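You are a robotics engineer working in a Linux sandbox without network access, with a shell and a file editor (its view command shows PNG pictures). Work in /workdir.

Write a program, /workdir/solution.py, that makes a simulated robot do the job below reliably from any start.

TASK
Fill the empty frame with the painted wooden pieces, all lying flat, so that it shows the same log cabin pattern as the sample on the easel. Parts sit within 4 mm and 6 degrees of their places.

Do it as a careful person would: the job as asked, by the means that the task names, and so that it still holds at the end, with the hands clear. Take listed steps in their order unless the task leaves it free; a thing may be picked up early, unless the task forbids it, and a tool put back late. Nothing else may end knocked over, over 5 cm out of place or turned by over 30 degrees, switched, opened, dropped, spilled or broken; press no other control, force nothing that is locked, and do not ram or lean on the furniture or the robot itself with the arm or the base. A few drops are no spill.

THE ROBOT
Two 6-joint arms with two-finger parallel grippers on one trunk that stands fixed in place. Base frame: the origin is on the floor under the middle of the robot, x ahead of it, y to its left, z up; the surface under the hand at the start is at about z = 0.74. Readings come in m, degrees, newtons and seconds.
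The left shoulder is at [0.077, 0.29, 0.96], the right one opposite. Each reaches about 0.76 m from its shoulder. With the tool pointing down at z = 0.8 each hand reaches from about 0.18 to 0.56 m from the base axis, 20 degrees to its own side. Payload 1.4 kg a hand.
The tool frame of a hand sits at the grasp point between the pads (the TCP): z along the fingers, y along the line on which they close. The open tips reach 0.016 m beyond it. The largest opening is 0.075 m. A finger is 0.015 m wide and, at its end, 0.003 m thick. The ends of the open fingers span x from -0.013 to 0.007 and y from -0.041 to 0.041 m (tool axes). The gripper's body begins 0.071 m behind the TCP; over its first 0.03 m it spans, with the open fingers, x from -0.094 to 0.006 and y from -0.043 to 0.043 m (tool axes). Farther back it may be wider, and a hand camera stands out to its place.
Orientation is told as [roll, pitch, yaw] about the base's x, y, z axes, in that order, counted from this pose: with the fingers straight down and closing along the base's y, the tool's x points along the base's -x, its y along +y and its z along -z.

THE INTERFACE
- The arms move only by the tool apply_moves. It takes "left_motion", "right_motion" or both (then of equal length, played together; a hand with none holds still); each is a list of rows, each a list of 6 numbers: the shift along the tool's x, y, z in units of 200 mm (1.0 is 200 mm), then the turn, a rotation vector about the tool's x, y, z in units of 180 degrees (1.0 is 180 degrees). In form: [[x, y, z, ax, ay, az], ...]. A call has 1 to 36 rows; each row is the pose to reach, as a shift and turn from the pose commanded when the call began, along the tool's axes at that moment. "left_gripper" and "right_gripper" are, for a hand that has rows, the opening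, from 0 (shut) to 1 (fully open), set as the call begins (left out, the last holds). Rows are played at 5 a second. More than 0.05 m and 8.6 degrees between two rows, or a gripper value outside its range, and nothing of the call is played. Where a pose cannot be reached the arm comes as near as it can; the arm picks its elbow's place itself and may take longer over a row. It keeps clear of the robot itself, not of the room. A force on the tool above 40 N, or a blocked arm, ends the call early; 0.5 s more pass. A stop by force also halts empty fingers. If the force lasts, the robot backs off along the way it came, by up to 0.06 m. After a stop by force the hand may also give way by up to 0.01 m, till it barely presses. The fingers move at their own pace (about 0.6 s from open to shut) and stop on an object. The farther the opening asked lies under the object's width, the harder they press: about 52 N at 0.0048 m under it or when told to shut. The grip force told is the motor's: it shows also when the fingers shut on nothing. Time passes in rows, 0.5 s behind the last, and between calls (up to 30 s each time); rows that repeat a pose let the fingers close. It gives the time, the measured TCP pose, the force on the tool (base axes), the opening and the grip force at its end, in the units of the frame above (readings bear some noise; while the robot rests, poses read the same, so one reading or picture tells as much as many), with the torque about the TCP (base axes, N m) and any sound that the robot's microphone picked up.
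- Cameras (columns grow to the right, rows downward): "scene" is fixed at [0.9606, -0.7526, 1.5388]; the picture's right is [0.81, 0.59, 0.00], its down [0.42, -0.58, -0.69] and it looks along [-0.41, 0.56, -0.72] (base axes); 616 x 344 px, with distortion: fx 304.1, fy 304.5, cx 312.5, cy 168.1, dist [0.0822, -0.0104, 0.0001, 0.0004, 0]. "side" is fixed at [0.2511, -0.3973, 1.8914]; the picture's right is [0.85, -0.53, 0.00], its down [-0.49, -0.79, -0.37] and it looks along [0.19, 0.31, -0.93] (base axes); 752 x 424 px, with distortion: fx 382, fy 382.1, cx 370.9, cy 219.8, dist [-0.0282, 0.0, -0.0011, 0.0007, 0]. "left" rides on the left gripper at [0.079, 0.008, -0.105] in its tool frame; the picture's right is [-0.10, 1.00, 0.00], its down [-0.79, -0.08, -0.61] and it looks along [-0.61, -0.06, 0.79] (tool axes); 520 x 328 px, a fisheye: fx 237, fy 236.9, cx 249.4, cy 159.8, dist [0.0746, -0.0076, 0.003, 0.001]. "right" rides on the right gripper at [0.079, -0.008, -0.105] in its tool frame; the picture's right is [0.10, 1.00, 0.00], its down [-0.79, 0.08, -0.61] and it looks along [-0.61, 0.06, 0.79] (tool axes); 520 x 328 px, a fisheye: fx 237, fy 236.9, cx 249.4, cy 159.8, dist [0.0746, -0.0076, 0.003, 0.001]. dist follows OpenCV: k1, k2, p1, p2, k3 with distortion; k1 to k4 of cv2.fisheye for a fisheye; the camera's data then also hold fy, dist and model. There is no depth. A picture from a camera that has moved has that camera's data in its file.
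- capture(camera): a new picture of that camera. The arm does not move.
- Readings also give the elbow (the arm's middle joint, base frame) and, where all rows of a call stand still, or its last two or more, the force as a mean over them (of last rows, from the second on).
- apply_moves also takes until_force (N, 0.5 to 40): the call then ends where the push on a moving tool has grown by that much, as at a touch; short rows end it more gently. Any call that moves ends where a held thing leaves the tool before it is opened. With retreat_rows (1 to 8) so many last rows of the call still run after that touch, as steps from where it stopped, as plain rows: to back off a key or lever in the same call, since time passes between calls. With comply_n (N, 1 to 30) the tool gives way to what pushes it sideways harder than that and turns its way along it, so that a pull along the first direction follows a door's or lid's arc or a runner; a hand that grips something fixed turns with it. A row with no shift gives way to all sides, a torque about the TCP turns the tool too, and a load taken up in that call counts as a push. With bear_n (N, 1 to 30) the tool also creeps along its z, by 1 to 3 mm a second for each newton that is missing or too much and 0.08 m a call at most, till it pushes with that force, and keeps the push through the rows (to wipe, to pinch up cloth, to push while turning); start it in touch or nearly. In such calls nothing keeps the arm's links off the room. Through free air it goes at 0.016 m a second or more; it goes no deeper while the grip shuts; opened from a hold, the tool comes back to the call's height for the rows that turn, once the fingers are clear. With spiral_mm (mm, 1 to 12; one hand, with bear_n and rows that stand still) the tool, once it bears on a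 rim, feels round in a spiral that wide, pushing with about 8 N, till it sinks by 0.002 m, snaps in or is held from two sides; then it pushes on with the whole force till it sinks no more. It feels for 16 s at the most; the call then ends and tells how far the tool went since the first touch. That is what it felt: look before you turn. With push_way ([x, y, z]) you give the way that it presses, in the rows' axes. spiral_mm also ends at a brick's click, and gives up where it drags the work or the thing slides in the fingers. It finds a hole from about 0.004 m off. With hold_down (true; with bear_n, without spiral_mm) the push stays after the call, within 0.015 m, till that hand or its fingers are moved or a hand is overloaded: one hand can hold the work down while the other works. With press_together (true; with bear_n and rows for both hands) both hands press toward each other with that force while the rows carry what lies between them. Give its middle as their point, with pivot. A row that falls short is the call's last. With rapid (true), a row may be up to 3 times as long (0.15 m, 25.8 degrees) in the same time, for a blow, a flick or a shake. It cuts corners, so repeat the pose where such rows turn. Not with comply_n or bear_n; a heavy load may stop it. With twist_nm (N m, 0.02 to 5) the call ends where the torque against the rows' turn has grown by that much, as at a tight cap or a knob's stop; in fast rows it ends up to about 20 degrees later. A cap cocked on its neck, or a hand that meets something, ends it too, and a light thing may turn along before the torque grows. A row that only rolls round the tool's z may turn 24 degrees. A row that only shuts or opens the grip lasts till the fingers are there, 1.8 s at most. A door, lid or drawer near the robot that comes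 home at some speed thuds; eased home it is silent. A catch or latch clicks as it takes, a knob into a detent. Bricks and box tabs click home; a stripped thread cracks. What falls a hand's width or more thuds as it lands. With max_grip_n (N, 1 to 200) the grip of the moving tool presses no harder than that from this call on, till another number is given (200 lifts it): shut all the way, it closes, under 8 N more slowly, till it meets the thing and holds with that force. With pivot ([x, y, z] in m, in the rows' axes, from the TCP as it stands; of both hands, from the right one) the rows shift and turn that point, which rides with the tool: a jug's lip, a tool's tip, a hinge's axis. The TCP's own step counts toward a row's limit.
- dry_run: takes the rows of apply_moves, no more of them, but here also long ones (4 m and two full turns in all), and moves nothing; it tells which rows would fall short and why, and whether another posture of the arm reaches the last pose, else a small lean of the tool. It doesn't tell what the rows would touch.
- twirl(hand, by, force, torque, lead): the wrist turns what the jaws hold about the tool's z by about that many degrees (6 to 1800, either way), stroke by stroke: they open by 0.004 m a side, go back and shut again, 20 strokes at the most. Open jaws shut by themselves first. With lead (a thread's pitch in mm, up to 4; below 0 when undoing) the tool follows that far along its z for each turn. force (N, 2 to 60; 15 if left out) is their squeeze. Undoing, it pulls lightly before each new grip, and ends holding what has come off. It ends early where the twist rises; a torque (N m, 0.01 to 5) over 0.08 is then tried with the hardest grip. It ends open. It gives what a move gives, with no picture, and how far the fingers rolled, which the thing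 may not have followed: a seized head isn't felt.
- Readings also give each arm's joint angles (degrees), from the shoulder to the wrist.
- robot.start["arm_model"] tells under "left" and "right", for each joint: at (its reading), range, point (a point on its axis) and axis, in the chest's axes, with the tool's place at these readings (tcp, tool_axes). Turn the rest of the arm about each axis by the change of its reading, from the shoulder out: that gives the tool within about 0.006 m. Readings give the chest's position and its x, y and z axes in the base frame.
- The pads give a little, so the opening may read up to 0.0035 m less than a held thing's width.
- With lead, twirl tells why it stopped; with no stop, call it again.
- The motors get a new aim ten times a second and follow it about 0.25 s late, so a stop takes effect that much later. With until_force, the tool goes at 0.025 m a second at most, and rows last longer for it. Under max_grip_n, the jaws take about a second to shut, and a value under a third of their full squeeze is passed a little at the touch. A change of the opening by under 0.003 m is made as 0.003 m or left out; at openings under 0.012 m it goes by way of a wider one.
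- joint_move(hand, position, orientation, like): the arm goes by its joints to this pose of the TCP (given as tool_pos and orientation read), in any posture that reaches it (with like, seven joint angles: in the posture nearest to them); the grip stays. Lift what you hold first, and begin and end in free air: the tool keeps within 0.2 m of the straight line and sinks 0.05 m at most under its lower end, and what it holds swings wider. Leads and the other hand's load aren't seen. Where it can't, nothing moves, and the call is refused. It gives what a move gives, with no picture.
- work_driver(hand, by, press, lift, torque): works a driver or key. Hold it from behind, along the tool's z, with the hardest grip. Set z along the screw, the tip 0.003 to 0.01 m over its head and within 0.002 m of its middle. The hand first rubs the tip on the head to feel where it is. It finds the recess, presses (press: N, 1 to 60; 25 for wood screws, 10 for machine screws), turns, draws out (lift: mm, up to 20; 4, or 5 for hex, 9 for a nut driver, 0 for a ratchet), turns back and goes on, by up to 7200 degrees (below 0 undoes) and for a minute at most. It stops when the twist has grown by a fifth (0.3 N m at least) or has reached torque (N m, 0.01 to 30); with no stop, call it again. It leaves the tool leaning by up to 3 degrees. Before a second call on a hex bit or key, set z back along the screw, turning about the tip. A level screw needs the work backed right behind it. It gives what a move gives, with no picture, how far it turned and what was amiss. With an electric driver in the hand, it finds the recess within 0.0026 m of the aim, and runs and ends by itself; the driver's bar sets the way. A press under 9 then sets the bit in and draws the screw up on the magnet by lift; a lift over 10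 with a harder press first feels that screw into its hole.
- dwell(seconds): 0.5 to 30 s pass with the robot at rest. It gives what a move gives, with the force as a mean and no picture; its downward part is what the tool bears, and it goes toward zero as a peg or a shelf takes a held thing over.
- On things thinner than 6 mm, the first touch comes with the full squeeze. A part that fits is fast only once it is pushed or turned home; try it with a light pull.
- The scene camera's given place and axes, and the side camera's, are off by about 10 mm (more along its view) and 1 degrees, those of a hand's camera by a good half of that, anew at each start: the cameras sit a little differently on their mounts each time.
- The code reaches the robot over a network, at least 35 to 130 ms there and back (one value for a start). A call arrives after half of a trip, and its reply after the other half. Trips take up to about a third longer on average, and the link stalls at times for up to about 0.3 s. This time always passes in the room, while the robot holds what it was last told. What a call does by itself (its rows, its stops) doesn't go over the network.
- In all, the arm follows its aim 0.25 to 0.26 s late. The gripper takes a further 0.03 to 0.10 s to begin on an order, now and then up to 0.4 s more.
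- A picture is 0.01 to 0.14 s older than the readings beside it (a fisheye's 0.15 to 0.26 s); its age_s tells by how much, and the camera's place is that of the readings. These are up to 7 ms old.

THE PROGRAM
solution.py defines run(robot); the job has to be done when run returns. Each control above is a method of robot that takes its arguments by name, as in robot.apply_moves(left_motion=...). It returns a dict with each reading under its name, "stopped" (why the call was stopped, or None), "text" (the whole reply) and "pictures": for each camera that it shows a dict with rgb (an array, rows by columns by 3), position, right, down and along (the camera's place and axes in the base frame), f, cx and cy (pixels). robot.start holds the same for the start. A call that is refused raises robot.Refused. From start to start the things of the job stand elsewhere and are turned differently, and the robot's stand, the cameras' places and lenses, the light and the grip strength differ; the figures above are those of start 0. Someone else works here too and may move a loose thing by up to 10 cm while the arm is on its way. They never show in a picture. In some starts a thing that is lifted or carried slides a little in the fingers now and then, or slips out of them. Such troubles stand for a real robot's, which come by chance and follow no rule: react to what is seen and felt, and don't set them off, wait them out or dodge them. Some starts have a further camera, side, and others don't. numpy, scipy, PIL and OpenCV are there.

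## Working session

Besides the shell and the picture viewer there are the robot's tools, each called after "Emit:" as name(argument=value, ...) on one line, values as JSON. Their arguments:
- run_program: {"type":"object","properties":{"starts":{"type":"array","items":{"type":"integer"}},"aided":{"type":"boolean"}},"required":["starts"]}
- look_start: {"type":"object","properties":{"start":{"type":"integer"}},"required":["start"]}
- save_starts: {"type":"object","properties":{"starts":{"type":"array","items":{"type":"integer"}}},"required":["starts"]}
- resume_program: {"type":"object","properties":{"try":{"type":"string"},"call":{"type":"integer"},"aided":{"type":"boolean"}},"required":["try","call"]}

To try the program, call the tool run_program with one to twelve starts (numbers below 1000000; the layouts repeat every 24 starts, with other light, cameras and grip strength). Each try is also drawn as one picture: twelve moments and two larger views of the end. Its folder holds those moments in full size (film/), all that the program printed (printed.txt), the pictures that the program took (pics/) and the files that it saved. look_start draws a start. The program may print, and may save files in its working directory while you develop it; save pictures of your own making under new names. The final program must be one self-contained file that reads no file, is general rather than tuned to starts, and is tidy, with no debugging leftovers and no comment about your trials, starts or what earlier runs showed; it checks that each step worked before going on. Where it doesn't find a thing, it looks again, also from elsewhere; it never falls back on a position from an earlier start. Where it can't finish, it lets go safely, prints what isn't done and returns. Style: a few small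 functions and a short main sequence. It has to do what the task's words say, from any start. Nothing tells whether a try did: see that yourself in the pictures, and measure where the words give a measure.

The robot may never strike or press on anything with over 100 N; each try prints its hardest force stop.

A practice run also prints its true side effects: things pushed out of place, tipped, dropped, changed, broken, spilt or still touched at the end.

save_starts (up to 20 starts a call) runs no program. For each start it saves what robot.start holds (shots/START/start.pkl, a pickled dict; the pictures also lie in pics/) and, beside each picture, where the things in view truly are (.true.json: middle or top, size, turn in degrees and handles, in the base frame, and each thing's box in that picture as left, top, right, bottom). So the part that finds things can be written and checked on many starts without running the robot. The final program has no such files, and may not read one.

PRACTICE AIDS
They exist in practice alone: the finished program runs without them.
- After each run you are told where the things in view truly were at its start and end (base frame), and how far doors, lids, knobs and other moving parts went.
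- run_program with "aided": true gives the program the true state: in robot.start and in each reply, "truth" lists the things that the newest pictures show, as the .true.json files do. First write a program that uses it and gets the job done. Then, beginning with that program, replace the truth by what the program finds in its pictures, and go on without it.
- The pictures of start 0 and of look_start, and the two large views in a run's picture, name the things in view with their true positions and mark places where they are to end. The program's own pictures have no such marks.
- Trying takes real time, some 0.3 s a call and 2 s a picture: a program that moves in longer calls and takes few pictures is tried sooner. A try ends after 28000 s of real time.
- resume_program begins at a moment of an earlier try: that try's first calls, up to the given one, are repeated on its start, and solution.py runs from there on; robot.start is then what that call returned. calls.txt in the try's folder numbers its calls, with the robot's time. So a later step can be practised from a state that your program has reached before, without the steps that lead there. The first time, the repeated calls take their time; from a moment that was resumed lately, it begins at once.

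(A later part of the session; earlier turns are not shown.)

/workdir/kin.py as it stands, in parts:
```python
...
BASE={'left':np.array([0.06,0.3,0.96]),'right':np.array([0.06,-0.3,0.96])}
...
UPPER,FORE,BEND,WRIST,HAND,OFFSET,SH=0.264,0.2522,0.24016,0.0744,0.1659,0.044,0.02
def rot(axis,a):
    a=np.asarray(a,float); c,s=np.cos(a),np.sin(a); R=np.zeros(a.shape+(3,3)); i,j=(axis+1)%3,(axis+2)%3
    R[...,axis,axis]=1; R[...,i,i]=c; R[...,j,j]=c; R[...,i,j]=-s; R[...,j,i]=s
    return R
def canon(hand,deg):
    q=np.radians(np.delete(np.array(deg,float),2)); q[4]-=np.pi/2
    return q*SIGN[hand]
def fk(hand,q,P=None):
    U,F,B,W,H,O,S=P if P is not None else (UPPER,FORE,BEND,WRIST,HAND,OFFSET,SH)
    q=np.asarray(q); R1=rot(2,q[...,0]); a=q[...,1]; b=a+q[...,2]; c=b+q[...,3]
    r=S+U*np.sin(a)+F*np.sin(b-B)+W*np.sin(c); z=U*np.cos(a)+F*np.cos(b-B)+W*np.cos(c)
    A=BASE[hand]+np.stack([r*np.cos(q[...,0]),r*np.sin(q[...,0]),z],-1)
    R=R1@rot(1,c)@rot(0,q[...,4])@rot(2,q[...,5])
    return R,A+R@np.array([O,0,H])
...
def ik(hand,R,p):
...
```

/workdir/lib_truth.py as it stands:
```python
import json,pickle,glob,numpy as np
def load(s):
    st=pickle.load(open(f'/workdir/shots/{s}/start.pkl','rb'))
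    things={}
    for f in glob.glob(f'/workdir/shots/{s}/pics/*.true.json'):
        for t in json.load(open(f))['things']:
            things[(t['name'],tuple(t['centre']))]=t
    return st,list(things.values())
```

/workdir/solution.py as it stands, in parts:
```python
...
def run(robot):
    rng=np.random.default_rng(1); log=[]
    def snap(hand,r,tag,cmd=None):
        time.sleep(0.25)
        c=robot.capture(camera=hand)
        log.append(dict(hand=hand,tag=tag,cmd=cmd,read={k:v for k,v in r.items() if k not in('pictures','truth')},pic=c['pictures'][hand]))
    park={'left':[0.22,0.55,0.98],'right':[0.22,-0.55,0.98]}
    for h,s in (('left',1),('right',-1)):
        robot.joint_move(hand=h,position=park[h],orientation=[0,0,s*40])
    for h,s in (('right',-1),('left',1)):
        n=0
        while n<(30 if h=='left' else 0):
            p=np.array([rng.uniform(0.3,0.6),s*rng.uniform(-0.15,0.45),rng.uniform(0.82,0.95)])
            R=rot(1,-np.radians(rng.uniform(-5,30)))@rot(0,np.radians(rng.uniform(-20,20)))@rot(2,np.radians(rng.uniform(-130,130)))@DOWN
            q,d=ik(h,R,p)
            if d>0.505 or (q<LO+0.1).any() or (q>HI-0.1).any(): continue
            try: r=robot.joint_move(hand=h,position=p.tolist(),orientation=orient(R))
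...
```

View /workdir/v/a.png

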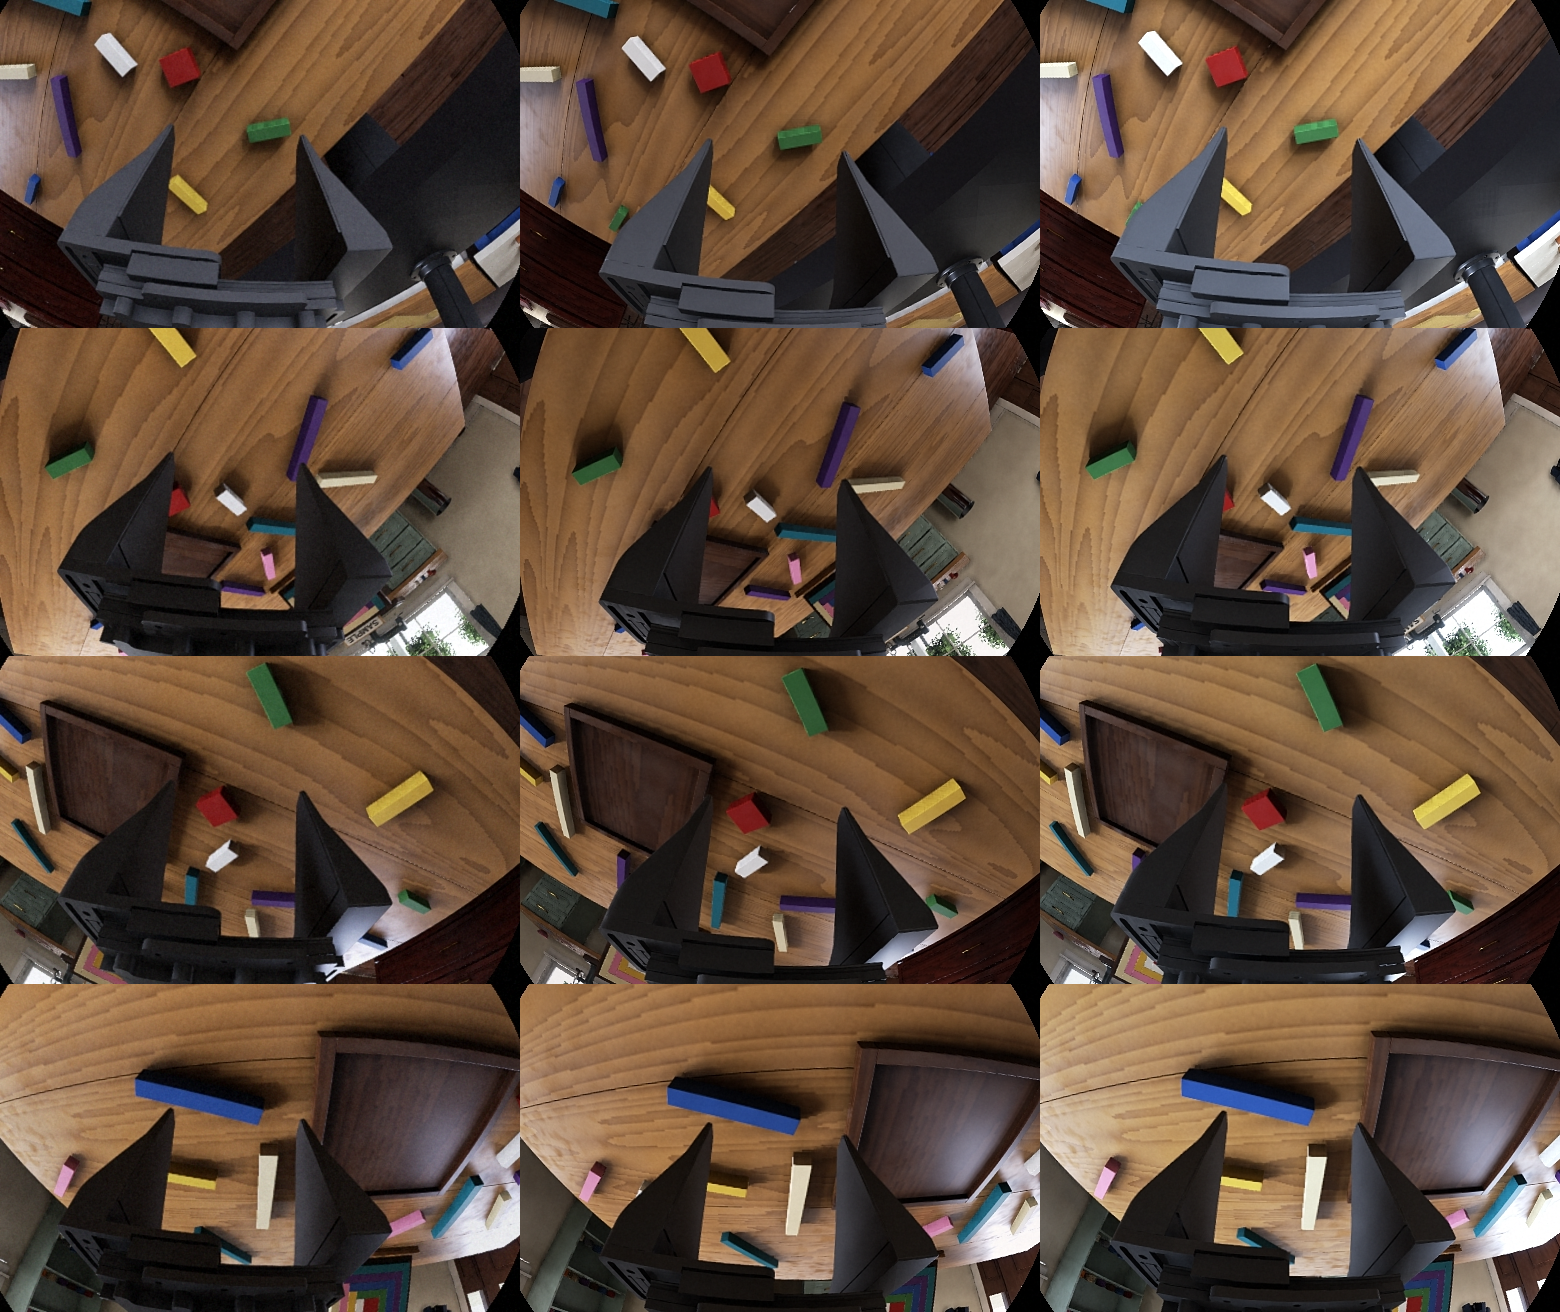

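```bash
cd /workdir; cat > vis0.py <<'E'
import numpy as np, cv2, json, glob, pickle
from kin import *
from lib_truth import load
class View:
    def __init__(s,pic):
        s.pic=pic; s.rgb=np.asarray(pic['rgb']); s.img=s.rgb.astype(np.float32)
        R=np.array([pic['right'],pic['down'],pic['along']],float).T
        u,_,vt=np.linalg.svd(R); s.R=u@vt; s.t=np.array(pic['position'],float)
        s.f=np.array([pic['f'],pic['fy']]); s.c=np.array([pic['cx'],pic['cy']]); s.k=np.array(pic['dist'])
    def project(s,P):
        X=(P-s.t)@s.R; r=np.hypot(X[...,0],X[...,1])+1e-12; k=s.k
        if s.pic['model']=='fisheye':
            th=np.arctan2(r,X[...,2]); t2=np.minimum(th*th,2.0); d=th*(1+t2*(k[0]+t2*(k[1]+t2*(k[2]+t2*k[3]))))
        else:
            a=r/np.maximum(X[...,2],1e-3); t2=np.minimum(a*a,3); d=a*(1+t2*(k[0]+t2*k[1]))
        return X[...,:2]*(d/r)[...,None]*s.f+s.c
    def rays(s,uv):
        m=(np.asarray(uv,float)-s.c)/s.f; d=np.hypot(m[...,0],m[...,1])+1e-12; th=d.copy(); k=s.k
        for _ in range(8):
            t2=th*th; th=d/(1+t2*(k[0]+t2*(k[1]+(t2*(k[2]+t2*k[3]) if s.pic['model']=='fisheye' else 0))))
        if s.pic['model']!='fisheye': th=np.arctan(th)
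        return np.concatenate([m*(np.sin(th)/d)[...,None],np.cos(th)[...,None]],-1)@s.R.T
    def sample(s,uv):
        sh=uv.shape[:-1]; m=uv.reshape(sh[0],-1,2).astype(np.float32)
        return cv2.remap(s.img,m,None,cv2.INTER_LINEAR,borderMode=cv2.BORDER_REPLICATE).reshape(sh+(3,))
def classes(rgb):
    hsv=cv2.cvtColor(cv2.GaussianBlur(rgb,(0,0),0.7),cv2.COLOR_RGB2HSV); H,S,V=[hsv[...,i].astype(int) for i in range(3)]
    h=lambda a,b:(H>=a)&(H<=b)
    return dict(red=(h(0,5)|h(174,180))&(S>165)&(V>50),green=h(42,78)&(S>80)&(V>25),teal=h(82,102)&(S>100)&(V>25),blue=h(104,120)&(S>120)&(V>35),
      purple=h(124,144)&(S>90)&(V>25),pink=h(155,174)&(S>55)&(S<150)&(V>90),yellow=h(20,32)&(S>130)&(V>70),cream=h(17,32)&(S>28)&(S<90)&(V>140),white=(S<24)&(V>160))
def box_faces(h):
    out=[]
    for a in range(3):
        for sg in (1,-1):
            b,c=(a+1)%3,(a+2)%3; n=np.zeros(3); n[a]=sg; E=[]
            for e,o in ((b,c),(c,b)):
                for so in (1,-1):
                    m=n*h; m[o]=so*h[o]; T=np.eye(3)[e]; I=-so*np.eye(3)[o]
                    k=int(max(3,round(h[e]*2/0.006))); ts=((np.arange(k)+0.5)/k*2-1)*(h[e]-0.001)
                    for t in ts: out.append(np.r_[m+T*t,T,I*min(h[o],0.009),n,-I])
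    return np.array(out)
def frame_faces(out=0.103,inn=0.093,top=0.007):
    o=[]
    for k in range(4):
        R=rot(2,k*np.pi/2); w=(out-inn)/2
        for t in np.linspace(-0.088,0.088,24):
            for P,I,n,n2 in (([out,t,top],[-w,0,0],[0,0,1],[1,0,0]),([inn,t,top],[w,0,0],[0,0,1],[-1,0,0]),([out,t,-top],[0,0,top],[1,0,0],[0,0,-1])):
                o.append(np.r_[R@P,R@[0,1,0],R@I,R@n,R@n2])
    return np.array(o)
def calipers(v,M,R,c,rng,mask):
    P=M[:,:3]@R.T+c; T=M[:,3:6]@R.T; A=P+M[:,6:9]@R.T; N=M[:,9:12]@R.T; N2=M[:,12:15]@R.T
    view=v.t-P; view/=np.linalg.norm(view,axis=1)[:,None]
    uv=v.project(P); ua=v.project(A); t=v.project(P+1e-4*T)-uv; t/=np.linalg.norm(t,axis=1)[:,None]+1e-12
    n=t[:,::-1]*[1,-1]; w=((uv-ua)*n).sum(1); n*=np.sign(w)[:,None]; w=np.abs(w)
    ok=((view*N).sum(1)>0)&(w>2.0)
    for u in (uv,ua):
        ok&=(u>2).all(1)&(u<np.array(mask.shape[::-1])-3).all(1); i=np.clip(u,0,np.array(mask.shape[::-1])-1).astype(int); ok&=mask[i[:,1],i[:,0]]
    idx=np.flatnonzero(ok)
    if len(idx)==0: return idx,np.zeros((0,2)),np.zeros((0,2)),np.zeros(0)
    uv,ua,n,t=uv[idx],ua[idx],n[idx],t[idx]
    s=np.arange(-rng-2,rng+2.01,0.5)
    prof=v.sample(uv[:,None,None]+s[None,:,None,None]*n[:,None,None]+np.array([-1,0,1.])[None,None,:,None]*t[:,None,None]).mean(2)
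    ca=v.sample(ua[:,None]+np.array([-1,0,1.])[None,:,None]*t[:,None]).mean(1)
    g=np.linalg.norm(prof[:,5:-3]-prof[:,3:-5],axis=2); gg=np.linalg.norm(prof[:,7:-1]-prof[:,1:-7],axis=2)
    din=np.linalg.norm(prof[:,1:-7]-ca[:,None],axis=2)
    sc=g*np.exp(-(din/(0.5*gg+5))**2); sc[:,1:-1]*=(g[:,1:-1]>=g[:,2:])&(g[:,1:-1]>=g[:,:-2]); sc[:,0]=sc[:,-1]=0
    j=np.clip(sc.argmax(1),1,g.shape[1]-2); r=np.arange(len(j)); a,b,cc=g[r,j-1],g[r,j],g[r,j+1]
    off=s[4:-4][j]+0.25*np.clip((a-cc)/(a-2*b+cc-1e-6),-1,1)
    return idx,uv+off[:,None]*n,n,sc[r,j]
def grad(v,P,n):
    uv=v.project(P); return np.stack([((v.project(P+1e-5*e)-uv)*n).sum(1)/1e-5 for e in np.eye(3)],1),uv
def bodies(s):
    out=[]
    for t in load(s%24)[1]:
        h=np.array(t['size'])/2; fr='frame' in t['name']
        out.append(dict(name=t['name'].split()[0],h=h,c=np.array(t['centre']),R=rot(2,np.radians(t['yaw'])),M=frame_faces() if fr else box_faces(h)))
    return out
def load_pics(d,cam):
    out=[]
    for f in sorted(glob.glob(f'{d}/pics/*_{cam}.png')):
        p=json.load(open(f[:-3]+'json')); p['rgb']=cv2.imread(f)[:,:,::-1].copy(); p['file']=f; out.append(p)
    return out
def draw(v,B,sc=2,pts=None):
    im=cv2.resize(v.rgb[:,:,::-1],None,fx=sc,fy=sc,interpolation=cv2.INTER_CUBIC)
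    for b in B:
        M=b['M']; P=M[:,:3]@b['R'].T+b['c']; ok=((v.t-P)*(M[:,9:12]@b['R'].T)).sum(1)>0
        for u in v.project(P[ok]): cv2.circle(im,tuple(int(x) for x in np.clip((u+0.5)*sc,-9,9999)),1,(0,255,0),-1)
    return im
E
cat > cal0.py <<'E'
from vis0 import *
import sys
def gripmask(pics):
    ch=[]
    for p in pics:
        im=cv2.GaussianBlur(p['rgb'],(0,0),0.8).astype(float); ch.append(im[...,0]-im[...,2])
    m=np.percentile(ch,85,axis=0)>25
    return cv2.erode(m.astype(np.uint8),np.ones((7,7)))>0
def coarse(v,B,mask):
    cl=classes(v.rgb); maps={k:cv2.GaussianBlur((m&mask).astype(np.float32),(0,0),2) for k,m in cl.items()}
    pts=[(b['name'],np.array([[x,0,0.006] for x in np.linspace(-b['h'][0]+0.004,b['h'][0]-0.004,7)])@b['R'].T+b['c']) for b in B if b['name'] in maps and b['name'] not in('white',)]
    P=np.concatenate([p for n,p in pts]); idx=np.repeat([list(maps).index(n) for n,p in pts],7); MM=np.stack(list(maps.values()))
    rng=np.random.default_rng(0); R0,t0=v.R.copy(),v.t.copy(); mu=np.zeros(6); sg=np.array([.008]*3+[.04]*3)
    for it in range(7):
        X=mu+sg*rng.normal(size=(500,6)); Rs=Rot.from_rotvec(X[:,3:]).as_matrix()
        Q=np.einsum('kji,kpj->kpi',Rs,P[None]-t0-X[:,None,:3])+t0
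        uv=np.round(v.project(Q)).astype(int); ok=(uv>=0).all(-1)&(uv<[520,328]).all(-1); uv=np.clip(uv,0,[519,327])
        sc=(MM[idx[None],uv[...,1],uv[...,0]]*ok).sum(1)-0.15*((X/np.array([.008]*3+[.04]*3))**2).sum(1)
        el=X[np.argsort(-sc)[:25]]; mu=el.mean(0); sg=el.std(0)*1.2
    v.R=Rot.from_rotvec(mu[3:]).as_matrix()@R0; v.t=t0+mu[:3]
def refine(v,B,mask,ranges=(6,5,4,3,2,2)):
    for rng in ranges:
        D=[]
        for k,b in enumerate(B):
            idx,uv,n,sc=calipers(v,b['M'],b['R'],b['c'],rng,mask); g=sc>5
            D.append((b['M'][idx[g],:3]@b['R'].T+b['c'],uv[g],n[g],sc[g],np.full(g.sum(),k),idx[g]))
        P,uv,n,sc,kk,ii=[np.concatenate(x) for x in zip(*D)]
        for it in range(3):
            g,pr=grad(v,P,n); r=((uv-pr)*n).sum(1); J=-np.c_[g,np.cross(P-v.t,g)]
            w=np.minimum(sc/20,1)/(1+(r/(0.3*rng))**2)
            Hh=J.T@(J*w[:,None])+np.diag([1e3]*3+[100]*3); d=np.linalg.solve(Hh,J.T@(w*r))
            v.t=v.t+d[:3]; v.R=Rot.from_rotvec(d[3:]).as_matrix()@v.R
    return dict(r=r,w=w,P=P,uv=uv,n=n,k=kk,i=ii,cov=np.linalg.inv(Hh),sc=sc)
if __name__=='__main__':
  for d,s,cam in [('runs/005_start0',0,'right'),('runs/005_start24',24,'right'),('runs/005_start48',48,'right'),('runs/006_start0',0,'left'),('runs/006_start24',24,'left'),('runs/006_start0',0,'right'),('runs/006_start24',24,'right')]:
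    pics=load_pics(d,cam); B=bodies(s); mask=gripmask(pics if len(set(tuple(np.round(p['position'],1)) for p in pics))>8 else load_pics(d.replace('006','005'),cam)); res=[]; ims=[]
    for p in pics:
        v=View(p); R0,t0=v.R.copy(),v.t.copy(); coarse(v,B,mask); o=refine(v,B,mask)
        o.update(R0=R0,t0=t0,R=v.R,t=v.t,file=p['file']); res.append(o); ims.append(draw(v,B,1.5))
    pickle.dump(res,open(f'cal_{d[5:]}_{cam}.pkl','wb'))
    print(d,cam,'inl',np.round([np.mean(np.abs(o['r'])<0.7) for o in res],2)[:20])
    print('  dt',np.round(np.mean([o['t']-o['t0'] for o in res],0)*1e3,1),np.round(np.std([o['t']-o['t0'] for o in res],0)*1e3,1),'dR',np.round(np.median([np.degrees(Rot.from_matrix(o['R']@o['R0'].T).magnitude()) for o in res]),2))
    if d=='runs/005_start0': cv2.imwrite('v/a.png',np.vstack([np.hstack(ims[i:i+2]) for i in (3,13,21)]))
E
time python3 cal0.py
```

```text
runs/005_start0 right inl [0.9  0.84 0.85 0.84 0.69 0.64 0.71 0.79 0.9  0.92 0.83 0.82 0.81 0.84
 0.88 0.59 0.89 0.64 0.61 0.86]
  dt [6.1 0.1 0.3] [15.8 10.5  5.9] dR 5.97
runs/005_start24 right inl [0.94 0.85 0.84 0.62 0.6  0.54 0.55 0.89 0.92 0.93 0.86 0.85 0.84 0.84
 0.87 0.62 0.88 0.79 0.72 0.87]
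  dt [ 6.4 -3.4 -6.3] [6.3 6.  5.2] dR 6.1
runs/005_start48 right inl [0.72 0.85 0.82 0.86 0.63 0.75 0.64 0.7  0.89 0.91 0.78 0.86 0.84 0.82
 0.89 0.61 0.89 0.57 0.5  0.87]
  dt [ 5.2 -4.3 -3.9] [10.1  8.   5.5] dR 5.39
runs/006_start0 left inl [0.94 0.84 0.91 0.83 0.93 0.93 0.93 0.93 0.91 0.85 0.89 0.89 0.91 0.88
 0.81 0.94 0.89 0.93 0.89 0.86]
  dt [-2.2  4.2  2.7] [4.3 4.9 3. ] dR 2.95
runs/006_start24 left inl [0.94 0.81 0.91 0.83 0.98 0.91 0.92 0.9  0.88 0.86 0.85 0.89 0.93 0.84
 0.82 0.91 0.88 0.89 0.91 0.86]
  dt [-4.9  5.3  2.2] [5.3 4.2 2.1] dR 2.8
runs/006_start0 right inl [0.9  0.81 0.82 0.79 0.8  0.79 0.82 0.82 0.83 0.84 0.82 0.83 0.8  0.81
 0.81 0.82 0.79 0.8  0.79 0.81]
  dt [11.7 10.9  2.9] [0.3 1.4 0.5] dR 6.25
runs/006_start24 right inl [0.94 0.84 0.84 0.83 0.82 0.83 0.83 0.84 0.83 0.83 0.83 0.81 0.83 0.83
 0.82 0.84 0.83 0.82 0.84 0.83]
  dt [ 5.4  0.  -5.4] [0.4 1.4 0.6] dR 6.41
real	0m38.459s
user	0m37.150s
sys	0m1.396s
```

View /workdir/v/a.png

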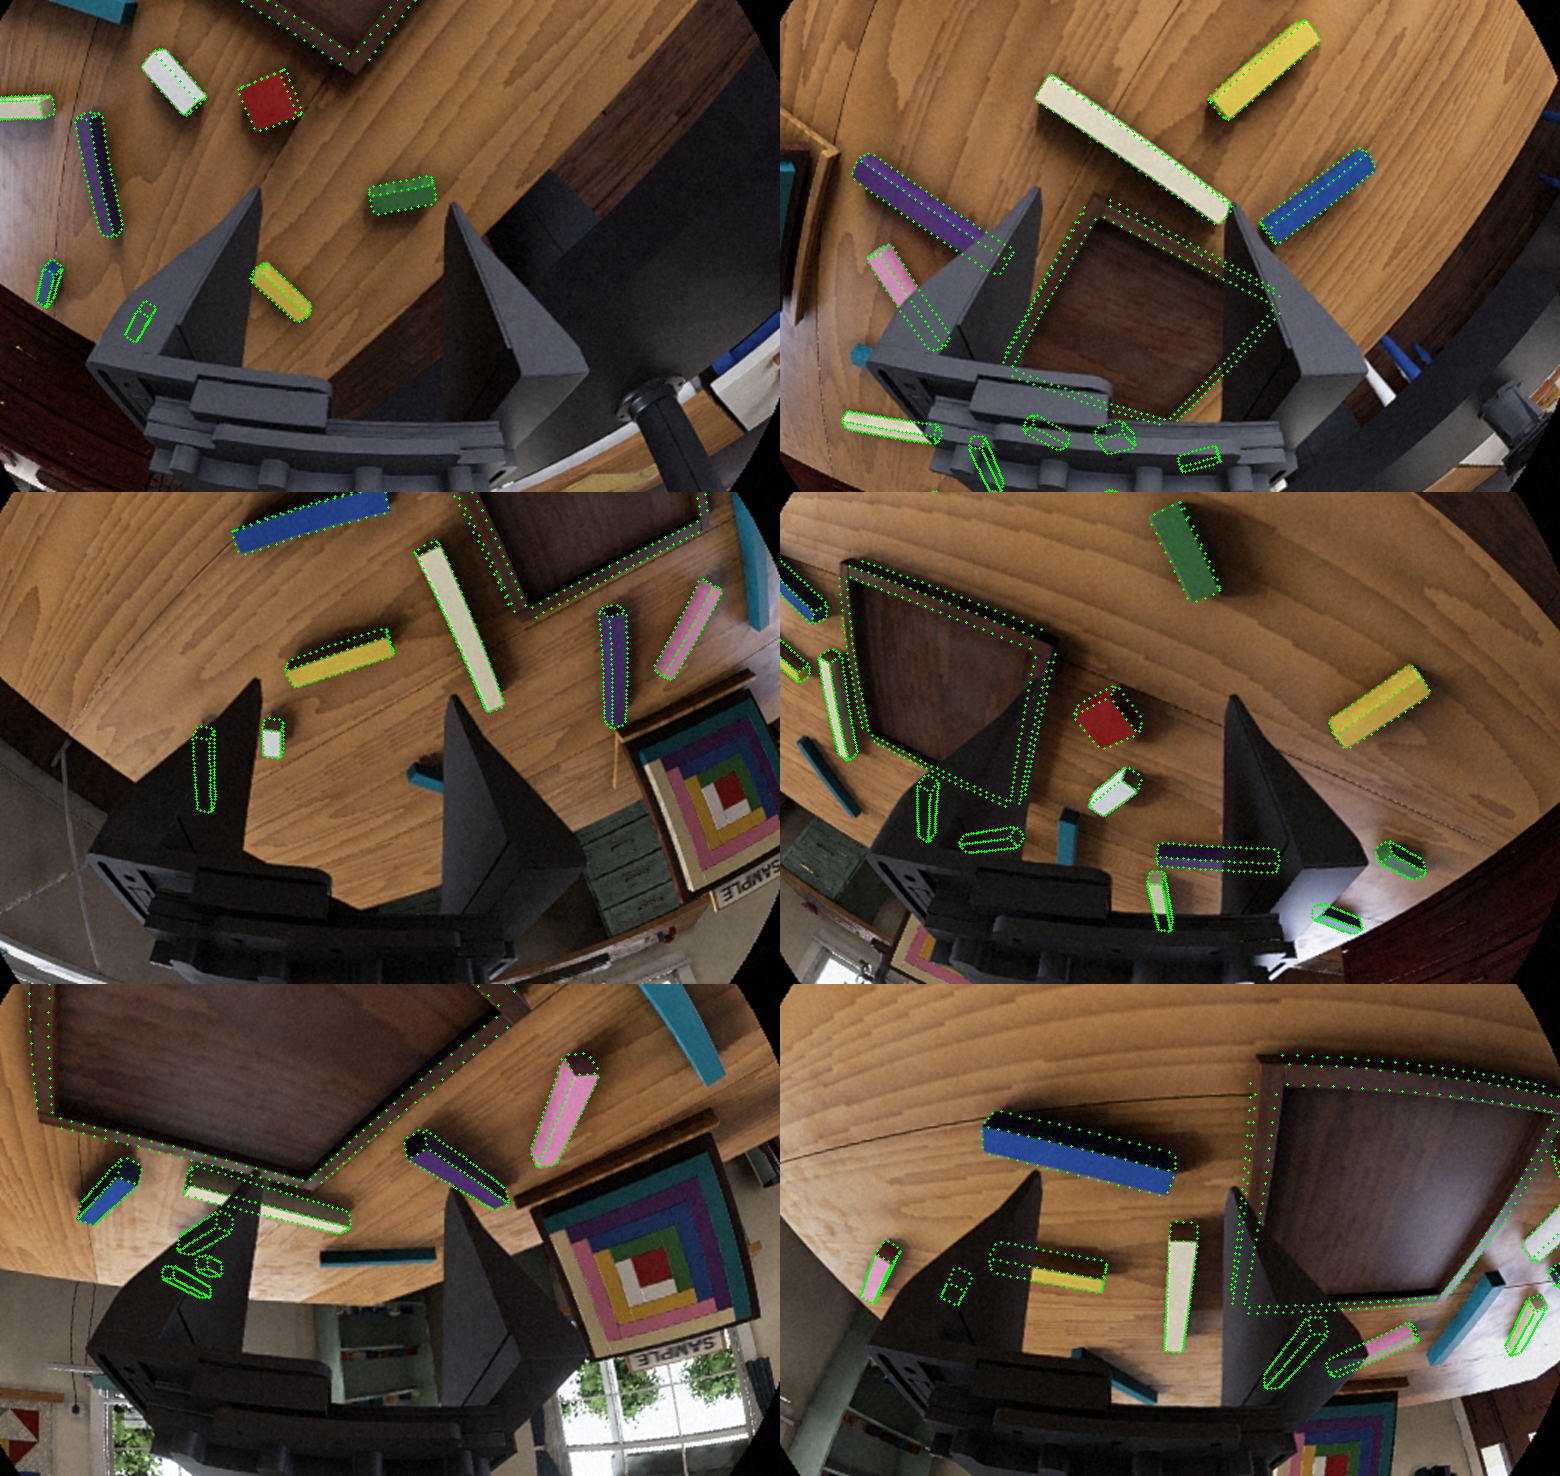

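```bash
cd /workdir; cat > cal1.py <<'E'
from vis0 import *
from scipy.optimize import least_squares
np.set_printoptions(precision=2,suppress=True,linewidth=200)
def mount(cam):
    st,_=load(0); p=View(st['pictures'][cam]); R,t=fk(cam,canon(cam,st['arm_model'][cam]['at'])); return R.T@p.R,R.T@(p.t-t)
def chain(hand,q):
    R1=rot(2,q[0]); ax=R1[:,1]; rad=R1[:,0]; z=np.array([0,0,1.]); a=q[1]; b=a+q[2]; c=b+q[3]; d=lambda x:rad*np.sin(x)+z*np.cos(x)
    S=BASE[hand]+SH*rad; E=S+UPPER*d(a); W=E+FORE*d(b-BEND); A=W+WRIST*d(c); R,p=fk(hand,q)
    return np.array([BASE[hand],S,E,W,A,A]),np.array([z,ax,ax,ax,R1@rot(1,c)[:,0],R[:,2]]),R,p
def grav(hand,q):
    P,X,R,p=chain(hand,q); coms=[(1,1.47,(P[1]+P[2])/2),(2,0.98,(P[2]+P[3])/2),(3,0.47,(P[3]+P[4])/2),(4,0.4,P[4]),(5,0.7,P[4]+0.08*R[:,2]+0.01*R[:,0])]
    return np.array([sum(np.cross(c-P[j],[0,0,-9.81*m])@X[j] for k,m,c in coms if k>=j) for j in range(6)])
def data(name,cam):
    res=pickle.load(open(name,'rb')); Rm,tm=mount(cam); out=[]
    for o in res:
        R=o['R0']@Rm.T; q,_=ik(cam,R,o['t0']-R@tm); o['q']=q; o['g']=grav(cam,q)
        o['good']=np.mean(np.abs(o['r'])<0.7)>0.75 and len(set(o['k']))>=4
    for i,o in enumerate(res): o['dir']=np.sign(o['q']-res[i-1]['q']) if i else np.zeros(6)
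    return res
def pred(cam,o,x,Rm,tm):
    q=o['q']+np.radians(x[:6]+x[12:18]*o['g']+x[18:24]*o['dir']+x[30:36]*(o['q']-[0,0.7,1.3,1,0,0])+x[36:42]*np.sign(o['g'])); R,t=fk(cam,q)
    Rb=Rot.from_rotvec(np.radians(x[27:30])).as_matrix(); R=Rb@R; t=BASE[cam]+Rb@(t-BASE[cam])+x[24:27]/1e3
    return R@Rot.from_rotvec(np.radians(x[9:12])).as_matrix()@Rm,t+R@(tm+x[6:9]/1e3)
def fit(name,cam,groups):
    res=[o for o in data(name,cam) if o['good']]; Rm,tm=mount(cam); sg=np.full(42,1e-4)
    G=dict(off=(0,6,5),mt=(6,9,5),mr=(9,12,0.6),flex=(12,18,2),back=(18,24,1),bt=(24,27,3),br=(27,30,.5),scale=(30,36,2),play=(36,42,1))
    for g in groups: a,b,s=G[g]; sg[a:b]=s
    def err(x):
        E=[]
        for o in res:
            R,t=pred(cam,o,x,Rm,tm); E.append(np.r_[(o['t']-t)*1e3,np.degrees(Rot.from_matrix(o['R']@R.T).as_rotvec())])
        return np.array(E)
    r=least_squares(lambda z:np.r_[(err(z*sg)/[1,1,1,.25,.25,.25]).ravel(),z],np.zeros(42),loss='soft_l1'); x=r.x*sg; E=err(x)
    print(name,len(res),groups,'rms',np.sqrt((E**2).mean(0)),'mad',1.48*np.median(np.abs(E),0))
    return x,G
if __name__=='__main__':
  for name,cam in [('cal_005_start0_right.pkl','right'),('cal_005_start24_right.pkl','right'),('cal_005_start48_right.pkl','right'),('cal_006_start0_left.pkl','left'),('cal_006_start24_left.pkl','left')]:
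    for groups in (['off','mt','mr'],['off','mt','mr','flex'],['off','mt','mr','flex','back','bt','br','scale','play']):
        x,G=fit(name,cam,groups)
        if len(groups)>3: print('    ',' '.join(f'{g}{x[G[g][0]:G[g][1]]}' for g in groups))
E
time python3 cal1.py
```

```text
cal_005_start0_right.pkl 33 ['off', 'mt', 'mr'] rms [4.49 4.26 2.31 0.45 0.35 0.18] mad [2.79 4.49 2.33 0.57 0.33 0.17]
cal_005_start0_right.pkl 33 ['off', 'mt', 'mr', 'flex'] rms [4.44 4.07 2.19 0.43 0.31 0.2 ] mad [2.63 4.66 2.33 0.56 0.3  0.18]
     off[-1.18  1.09 -4.22  5.53 -1.58  3.88] mt[-4.59  9.02 11.44] mr[ 0.02  0.02 -0.09] flex[-0.    0.03  0.14  0.53 -2.86  0.52]
cal_005_start0_right.pkl 33 ['off', 'mt', 'mr', 'flex', 'back', 'bt', 'br', 'scale', 'play'] rms [0.76 0.73 0.91 0.13 0.19 0.14] mad [0.82 0.64 0.75 0.1  0.11 0.14]
     off[-0.26  0.    0.38  2.77 -1.59  4.84] mt[-4.44  8.58  1.32] mr[ 0.04  0.1  -0.08] flex[-0.    0.1   0.04  0.11  0.36 -0.38] back[-0.1  -0.05 -0.04 -0.07 -0.07 -0.08] bt[14.35 -4.72  0.17] br[-0.16 -1.04 -0.  ] scale[ 0.1  -0.36  0.05 -0.03 -0.3   0.04] play[-0.    0.    0.02  0.1   0.01 -0.01]
cal_005_start24_right.pkl 32 ['off', 'mt', 'mr'] rms [4.31 4.07 3.71 0.6  0.34 0.21] mad [2.74 3.96 1.93 0.61 0.35 0.23]
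cal_005_start24_right.pkl 32 ['off', 'mt', 'mr', 'flex'] rms [4.25 3.86 3.36 0.54 0.27 0.22] mad [3.07 4.02 2.05 0.54 0.2  0.19]
     off[-1.09  0.98 -4.34  5.39 -1.48  3.82] mt[-1.41 -1.98 19.14] mr[ 0.77 -0.09  0.11] flex[-0.    0.03  0.23  0.38 -3.51  0.87]
cal_005_start24_right.pkl 32 ['off', 'mt', 'mr', 'flex', 'back', 'bt', 'br', 'scale', 'play'] rms [0.7  2.21 3.02 0.36 0.17 0.15] mad [0.63 0.61 0.53 0.09 0.16 0.16]
     off[-0.32  0.47  0.33  2.65 -1.5   4.64] mt[-0.61 -2.26  9.35] mr[0.77 0.03 0.12] flex[ 0.    0.06  0.05  0.3  -1.11 -0.52] back[-0.11 -0.05 -0.04 -0.03 -0.06 -0.09] bt[13.12 -4.55  0.4 ] br[-0.19 -1.04 -0.  ] scale[ 0.07 -0.26  0.03  0.23 -0.73  0.01] play[ 0.    0.02  0.01  0.1   0.04 -0.  ]
cal_005_start48_right.pkl 27 ['off', 'mt', 'mr'] rms [3.98 4.09 2.   0.48 0.38 0.22] mad [2.81 4.55 1.76 0.46 0.46 0.2 ]
cal_005_start48_right.pkl 27 ['off', 'mt', 'mr', 'flex'] rms [3.91 3.85 1.83 0.47 0.36 0.22] mad [2.48 4.5  1.47 0.46 0.27 0.2 ]
     off[-1.35  1.14 -4.69  4.96 -1.36  3.19] mt[-3.45 -0.59 13.84] mr[-0.4  -0.15  0.06] flex[ 0.    0.05  0.24  0.7  -1.73  0.18]
cal_005_start48_right.pkl 27 ['off', 'mt', 'mr', 'flex', 'back', 'bt', 'br', 'scale', 'play'] rms [0.94 0.94 1.03 0.2  0.2  0.17] mad [0.86 0.87 0.77 0.13 0.17 0.18]
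     off[-0.24  1.21 -1.43  3.12 -1.55  4.32] mt[-4.98 -0.58  6.98] mr[-0.32 -0.38  0.07] flex[-0.    0.01  0.28  0.34 -0.42  0.01] back[-0.1  -0.07 -0.07 -0.08 -0.05 -0.04] bt[12.39 -5.56 -0.4 ] br[-0.15 -1.11 -0.  ] scale[-0.08  0.75  0.5   0.36 -0.88 -0.05] play[-0.    0.05 -0.06  0.03  0.02 -0.08]
cal_006_start0_left.pkl 36 ['off', 'mt', 'mr'] rms [1.74 1.66 1.22 0.29 0.17 0.17] mad [1.35 1.46 1.19 0.25 0.14 0.18]
cal_006_start0_left.pkl 36 ['off', 'mt', 'mr', 'flex'] rms [1.55 1.76 1.06 0.31 0.17 0.16] mad [1.1  1.47 0.77 0.22 0.15 0.19]
     off[ 0.2  -0.86  1.25 -1.98  1.33  2.23] mt[-0.13  0.74 -6.78] mr[-0.16 -1.2   0.01] flex[0.   0.05 0.04 0.14 0.06 0.52]
cal_006_start0_left.pkl 36 ['off', 'mt', 'mr', 'flex', 'back', 'bt', 'br', 'scale', 'play'] rms [0.7  0.7  0.58 0.11 0.08 0.15] mad [0.8  0.87 0.46 0.07 0.1  0.16]
     off[ 0.42  0.93 -0.44 -1.07  1.61  2.37] mt[-0.94  0.11 -4.32] mr[-0.14 -1.01  0.03] flex[ 0.    0.01  0.06  0.28  0.64 -0.21] back[-0.05 -0.02 -0.02  0.   -0.04 -0.03] bt[-5.23  0.56 -1.14] br[-0.   -0.94  0.  ] scale[ 0.01  0.19  0.04 -0.02  0.07 -0.01] play[-0.    0.04 -0.02  0.01  0.1   0.02]
cal_006_start24_left.pkl 36 ['off', 'mt', 'mr'] rms [1.8  1.65 1.27 0.28 0.17 0.16] mad [1.82 1.49 1.18 0.3  0.14 0.22]
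cal_006_start24_left.pkl 36 ['off', 'mt', 'mr', 'flex'] rms [1.62 1.76 1.06 0.29 0.18 0.16] mad [1.48 1.57 0.82 0.25 0.17 0.22]
     off[ 0.24 -0.83  1.46 -1.98  1.45  2.55] mt[ 6.17  1.65 -7.48] mr[-0.19 -0.11 -0.01] flex[-0.    0.06 -0.02  0.2  -0.02  0.47]
cal_006_start24_left.pkl 36 ['off', 'mt', 'mr', 'flex', 'back', 'bt', 'br', 'scale', 'play'] rms [0.6  0.8  0.46 0.07 0.09 0.15] mad [0.65 0.89 0.4  0.06 0.08 0.15]
     off[ 0.43  0.94 -0.77 -1.08  1.71  2.67] mt[ 5.39  0.82 -4.23] mr[-0.15  0.06  0.02] flex[-0.    0.01  0.12  0.13  0.42 -0.34] back[-0.08 -0.01 -0.01 -0.01 -0.05 -0.03] bt[-5.4   0.98 -0.14] br[-0.02 -0.96  0.  ] scale[ 0.08  0.14  0.06 -0.07 -0.1  -0.04] play[ 0.    0.04 -0.03  0.03  0.08  0.02]
real	0m28.786s
user	0m47.713s
sys	0m0.114s
```

```bash
cd /workdir; cat > cal2.py <<'E'
from cal1 import *
for s in (0,24):
    log=pickle.load(open(f'runs/006_start{s}/log.pkl','rb'))
    for cam in ('right','left'):
        L=[l for l in log if l['hand']==cam]; res=data(f'cal_006_start{s}_{cam}.pkl',cam)[1:]
        if cam=='left':
            D=[]
            for i,(l,o) in enumerate(zip(L,res)):
                if l['tag']=='pose':
                    qc,_=ik(cam,*l['cmd']); D.append(np.r_[np.degrees(o['q']-qc),o['dir'],o['g']])
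            D=np.array(D)[1:]
            for j in range(6):
                A=np.c_[np.ones(len(D)),D[:,6+j],D[:,12+j],D[:,6+j]*np.abs(D[:,12+j])]; x=np.linalg.lstsq(A,D[:,j],rcond=None)[0]; print('joint',j,x,np.std(D[:,j]-A@x).round(2),'abs',np.percentile(np.abs(D[:,j]),[10,50,90]))
        elif s==0:
            for l,o in zip(L,res):
                if l['tag']=='step':
                    qc,_=ik(cam,*l['cmd']); p0=L[0]['cmd'][1]
                    print('cmd',(l['cmd'][1]-p0)*1e3,'read',(np.array(l['read']['right_tool_pos'])-p0)*1e3,'q-qc',np.degrees(o['q']-qc),'cam true-read',(o['t']-o['t0']-res[0]['t']+res[0]['t0'])*1e3,np.degrees(Rot.from_matrix(o['R']@o['R0'].T@(res[0]['R']@res[0]['R0'].T).T).as_rotvec()))
    print([ (l['read']['right_gripper_width'],l['read']['right_grip_force']) for l in log if l['tag']=='grip' and l['hand']=='right'])
E
python3 cal2.py | tr -s ' '
```

```text
cmd [0. 0. 0.] read [-1. 3.1 4.1] q-qc [ 0.31 -0.73 0.25 -0.14 -0.29 -0.28] cam true-read [0. 0. 0.] [0. 0. 0.]
cmd [-3. 0. 0.] read [-2.1 2.9 2.9] q-qc [ 0.21 -0.05 -0.63 0.26 -0.3 -0.33] cam true-read [ 0.21 -0.3 -0.1 ] [-0.04 0.07 -0.01]
cmd [-6. 0. 0.] read [-8.1 0.8 -3.9] q-qc [ 0.12 0.74 -0.28 0.31 -0.31 -0.39] cam true-read [ 0.52 -0.68 -0.43] [-0.15 0.13 -0.08]
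cmd [-9. 0. 0.] read [-11.5 0.4 -6.1] q-qc [ 0.08 1.11 -0.38 0.4 -0.3 -0.38] cam true-read [ 0.95 -1.08 -0.68] [-0.17 0.12 -0.17]
cmd [-6. 0. 0.] read [-10.2 0. -4.6] q-qc [ 0.09 0.37 0.5 -0. -0.3 -0.28] cam true-read [ 0.69 -0.23 -0.88] [-0.11 -0.01 -0.09]
cmd [-3. 0. 0.] read [-4.6 1.7 0.4] q-qc [ 0.19 -0.39 0.54 -0.34 -0.29 -0.16] cam true-read [ 0.49 -0.24 -0.36] [-0. -0.05 -0.04]
cmd [0. 0. 0.] read [-1.3 2.6 3.4] q-qc [ 0.28 -1.07 1.05 -0.74 -0.31 -0.02] cam true-read [0.59 0.03 0.09] [-0.01 -0. -0.04]
cmd [3. 0. 0.] read [1.8 3.1 3.1] q-qc [ 0.32 -0.77 0.52 -0.39 -0.3 0.1 ] cam true-read [ 0.42 -0.01 -0.06] [ 0.01 -0.01 -0.03]
cmd [0. 0. 0.] read [0.2 2.7 1.8] q-qc [ 0.19 0.03 -0.45 0.17 -0.27 -0.07] cam true-read [ 0.17 -0.05 -0.12] [-0.04 0.09 -0.08]
cmd [0. 3. 0.] read [-0.5 4.3 1.6] q-qc [ 0.04 -0.24 0.06 -0.04 -0.31 -0.34] cam true-read [ 0.67 -1.33 -0.06] [-0.06 0.06 -0.2 ]
cmd [0. 6. 0.] read [-1. 5.1 1.8] q-qc [-0.17 -0.62 0.76 -0.33 -0.26 -0.48] cam true-read [ 1.34 -2.05 -0.12] [-0. 0.04 -0.29]
cmd [0. 9. 0.] read [-0.8 6.5 2.5] q-qc [-0.34 -0.92 1.06 -0.51 -0.29 -0.54] cam true-read [ 1.37 -2.08 -0.12] [-0.05 -0.03 -0.33]
cmd [0. 6. 0.] read [-0.5 6. 2.5] q-qc [-0.07 -0.56 0.4 -0.22 -0.28 -0.23] cam true-read [ 1.11 -1.65 -0.06] [-0.05 -0.02 -0.28]
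cmd [0. 3. 0.] read [0.6 4.9 2.5] q-qc [ 0.05 -0.34 -0.03 -0.09 -0.28 0.06] cam true-read [ 0.69 -0.38 -0.09] [-0.06 0.07 -0.11]
cmd [0. 0. 0.] read [0.5 3.6 1.9] q-qc [ 0.29 0.06 -0.6 0.23 -0.29 0.37] cam true-read [ 0.13 -0.07 -0.23] [-0.07 0.08 -0.06]
cmd [ 0. -3. 0.] read [-1. 0.5 -0.5] q-qc [ 0.3 0.34 -0.42 0.26 -0.25 0.47] cam true-read [ 0.36 0.14 -0.01] [-0.06 0.14 -0.1 ]
cmd [0. 0. 0.] read [-1.4 1. -0.6] q-qc [ 0.05 0.03 0.16 0.02 -0.26 0.16] cam true-read [ 0.8 -0.23 -0.01] [-0.08 0.14 -0.17]
cmd [ 0. 0. -3.] read [-0.8 1. -0.9] q-qc [ 0.07 -0.06 -0.39 0.57 -0.27 0.17] cam true-read [ 0.58 -0.66 -0.13] [-0.08 0.11 -0.16]
cmd [ 0. 0. -6.] read [ 0. 1.8 -3. ] q-qc [ 0.09 -0.12 -0.43 0.34 -0.26 0.17] cam true-read [ 0.49 -0.87 0.27] [-0.05 0.17 -0.19]
cmd [ 0. 0. -9.] read [ 0.5 2.1 -5.1] q-qc [ 0.09 -0.32 -0.35 0.3 -0.28 0.18] cam true-read [ 0.54 -0.88 0.29] [-0.06 0.14 -0.17]
cmd [ 0. 0. -6.] read [-0.2 1.7 -4.9] q-qc [ 0.1 -0.18 0.07 -0.15 -0.28 0.18] cam true-read [ 0.89 -0.77 -0.02] [-0.03 0.04 -0.18]
cmd [ 0. 0. -3.] read [-1.4 1.4 -4.4] q-qc [ 0.12 -0.09 0.5 -0.38 -0.25 0.19] cam true-read [ 1.09 -0.74 -0.48] [-0.03 -0. -0.2 ]
cmd [0. 0. 0.] read [-2.7 0.3 -4. ] q-qc [ 0.06 0.04 0.88 -0.55 -0.27 0.18] cam true-read [ 1.03 -0.48 -0.67] [-0.06 -0.02 -0.17]
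cmd [0. 0. 3.] read [-2.2 0.9 -0.8] q-qc [ 0.08 0.11 0.76 -0.53 -0.26 0.17] cam true-read [ 1.21 -0.5 -0.64] [-0.05 -0.04 -0.18]
cmd [0. 0. 0.] read [-1.5 0.8 -1.2] q-qc [ 0.06 -0. 0.31 -0.05 -0.26 0.18] cam true-read [ 0.94 -0.55 -0.26] [-0.06 0.06 -0.16]
cmd [0. 0. 0.] read [-1.7 0.6 -1.2] q-qc [ 0.07 0.12 0.05 0.15 -0.16 -0.24] cam true-read [ 0.83 -0.29 -0.41] [-0.02 0.01 -0.08]
cmd [0. 0. 0.] read [-0.7 1. -1.4] q-qc [ 0.15 0.21 -0.05 -0.04 -0.07 -0.38] cam true-read [ 1.13 -0.53 -0.49] [-0.06 -0.04 -0.02]
cmd [0. 0. 0.] read [-0.5 1.5 -1.3] q-qc [ 0.2 0.35 -0.3 0.03 -0.09 -0.51] cam true-read [ 1.16 -0.6 -0.22] [-0.07 0.05 -0.01]
cmd [0. 0. 0.] read [-0.3 2.2 -1. ] q-qc [ 0.12 0.26 -0.16 -0.08 -0.09 0.3 ] cam true-read [ 1.06 -0.63 -0.17] [-0.09 0.12 -0.08]
cmd [0. 0. 0.] read [-0.9 0.9 -1.4] q-qc [ 0.07 0.15 0.01 0.01 -0.08 0.39] cam true-read [ 0.98 -0.56 -0.64] [-0.07 -0.02 -0.12]
cmd [0. 0. 0.] read [-1.1 0.7 -1.3] q-qc [ 0.01 0.03 0.19 -0.06 -0.08 0.73] cam true-read [ 1.01 -0.64 -0.68] [-0.08 -0.02 -0.17]
cmd [0. 0. 0.] read [-0.4 0.5 0.2] q-qc [-0.02 -0.02 0.01 0.02 -0.07 0.5 ] cam true-read [ 0.8 -0.65 -0.24] [-0.09 -0.02 -0.23]
cmd [0. 0. 0.] read [-0.1 0.6 0.3] q-qc [ 0.09 0.04 -0.17 0.08 -0.08 -0.17] cam true-read [ 0.8 -1.15 -0.43] [-0.1 0.02 -0.16]
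joint 0 [ 0.03 -0.08 0. 0. ] 0.2 abs [0.05 0.2 0.32]
joint 1 [ 0.4 -0.5 -0.04 -0.02] 0.28 abs [0.46 0.72 1.01]
joint 2 [ 0.76 -1.77 -0.14 0.24] 0.29 abs [0.26 0.47 0.81]
joint 3 [-0.32 -0.25 0.59 0.13] 0.2 abs [0.06 0.21 0.57]
joint 4 [ 0.04 -0.27 0.84 -0.32] 0.23 abs [0.12 0.4 0.64]
joint 5 [ 0.01 -0.35 -0.35 0.61] 0.14 abs [0.18 0.33 0.55]
[(0.0562, 0.0), (0.0382, 0.1), (0.0191, 0.1), (0.0, 40.3), (0.0749, 0.1)]
joint 0 [-0.01 -0.08 0. 0. ] 0.2 abs [0.05 0.19 0.34]
joint 1 [ 0.44 -0.54 -0.05 -0.01] 0.23 abs [0.46 0.77 0.95]
joint 2 [ 0.43 -0.57 -0.07 -0. ] 0.19 abs [0.31 0.56 0.84]
joint 3 [-0.33 -0.31 0.3 0.07] 0.21 abs [0.09 0.39 0.76]
joint 4 [-0.05 -0.26 0.48 -0.2 ] 0.24 abs [0.12 0.27 0.56]
joint 5 [-0.09 -0.33 0.61 0.46] 0.13 abs [0.08 0.33 0.5 ]
[(0.0559, 0.1), (0.0379, 0.1), (0.019, 0.1), (0.0, 40.5), (0.0749, 0.1)]
```

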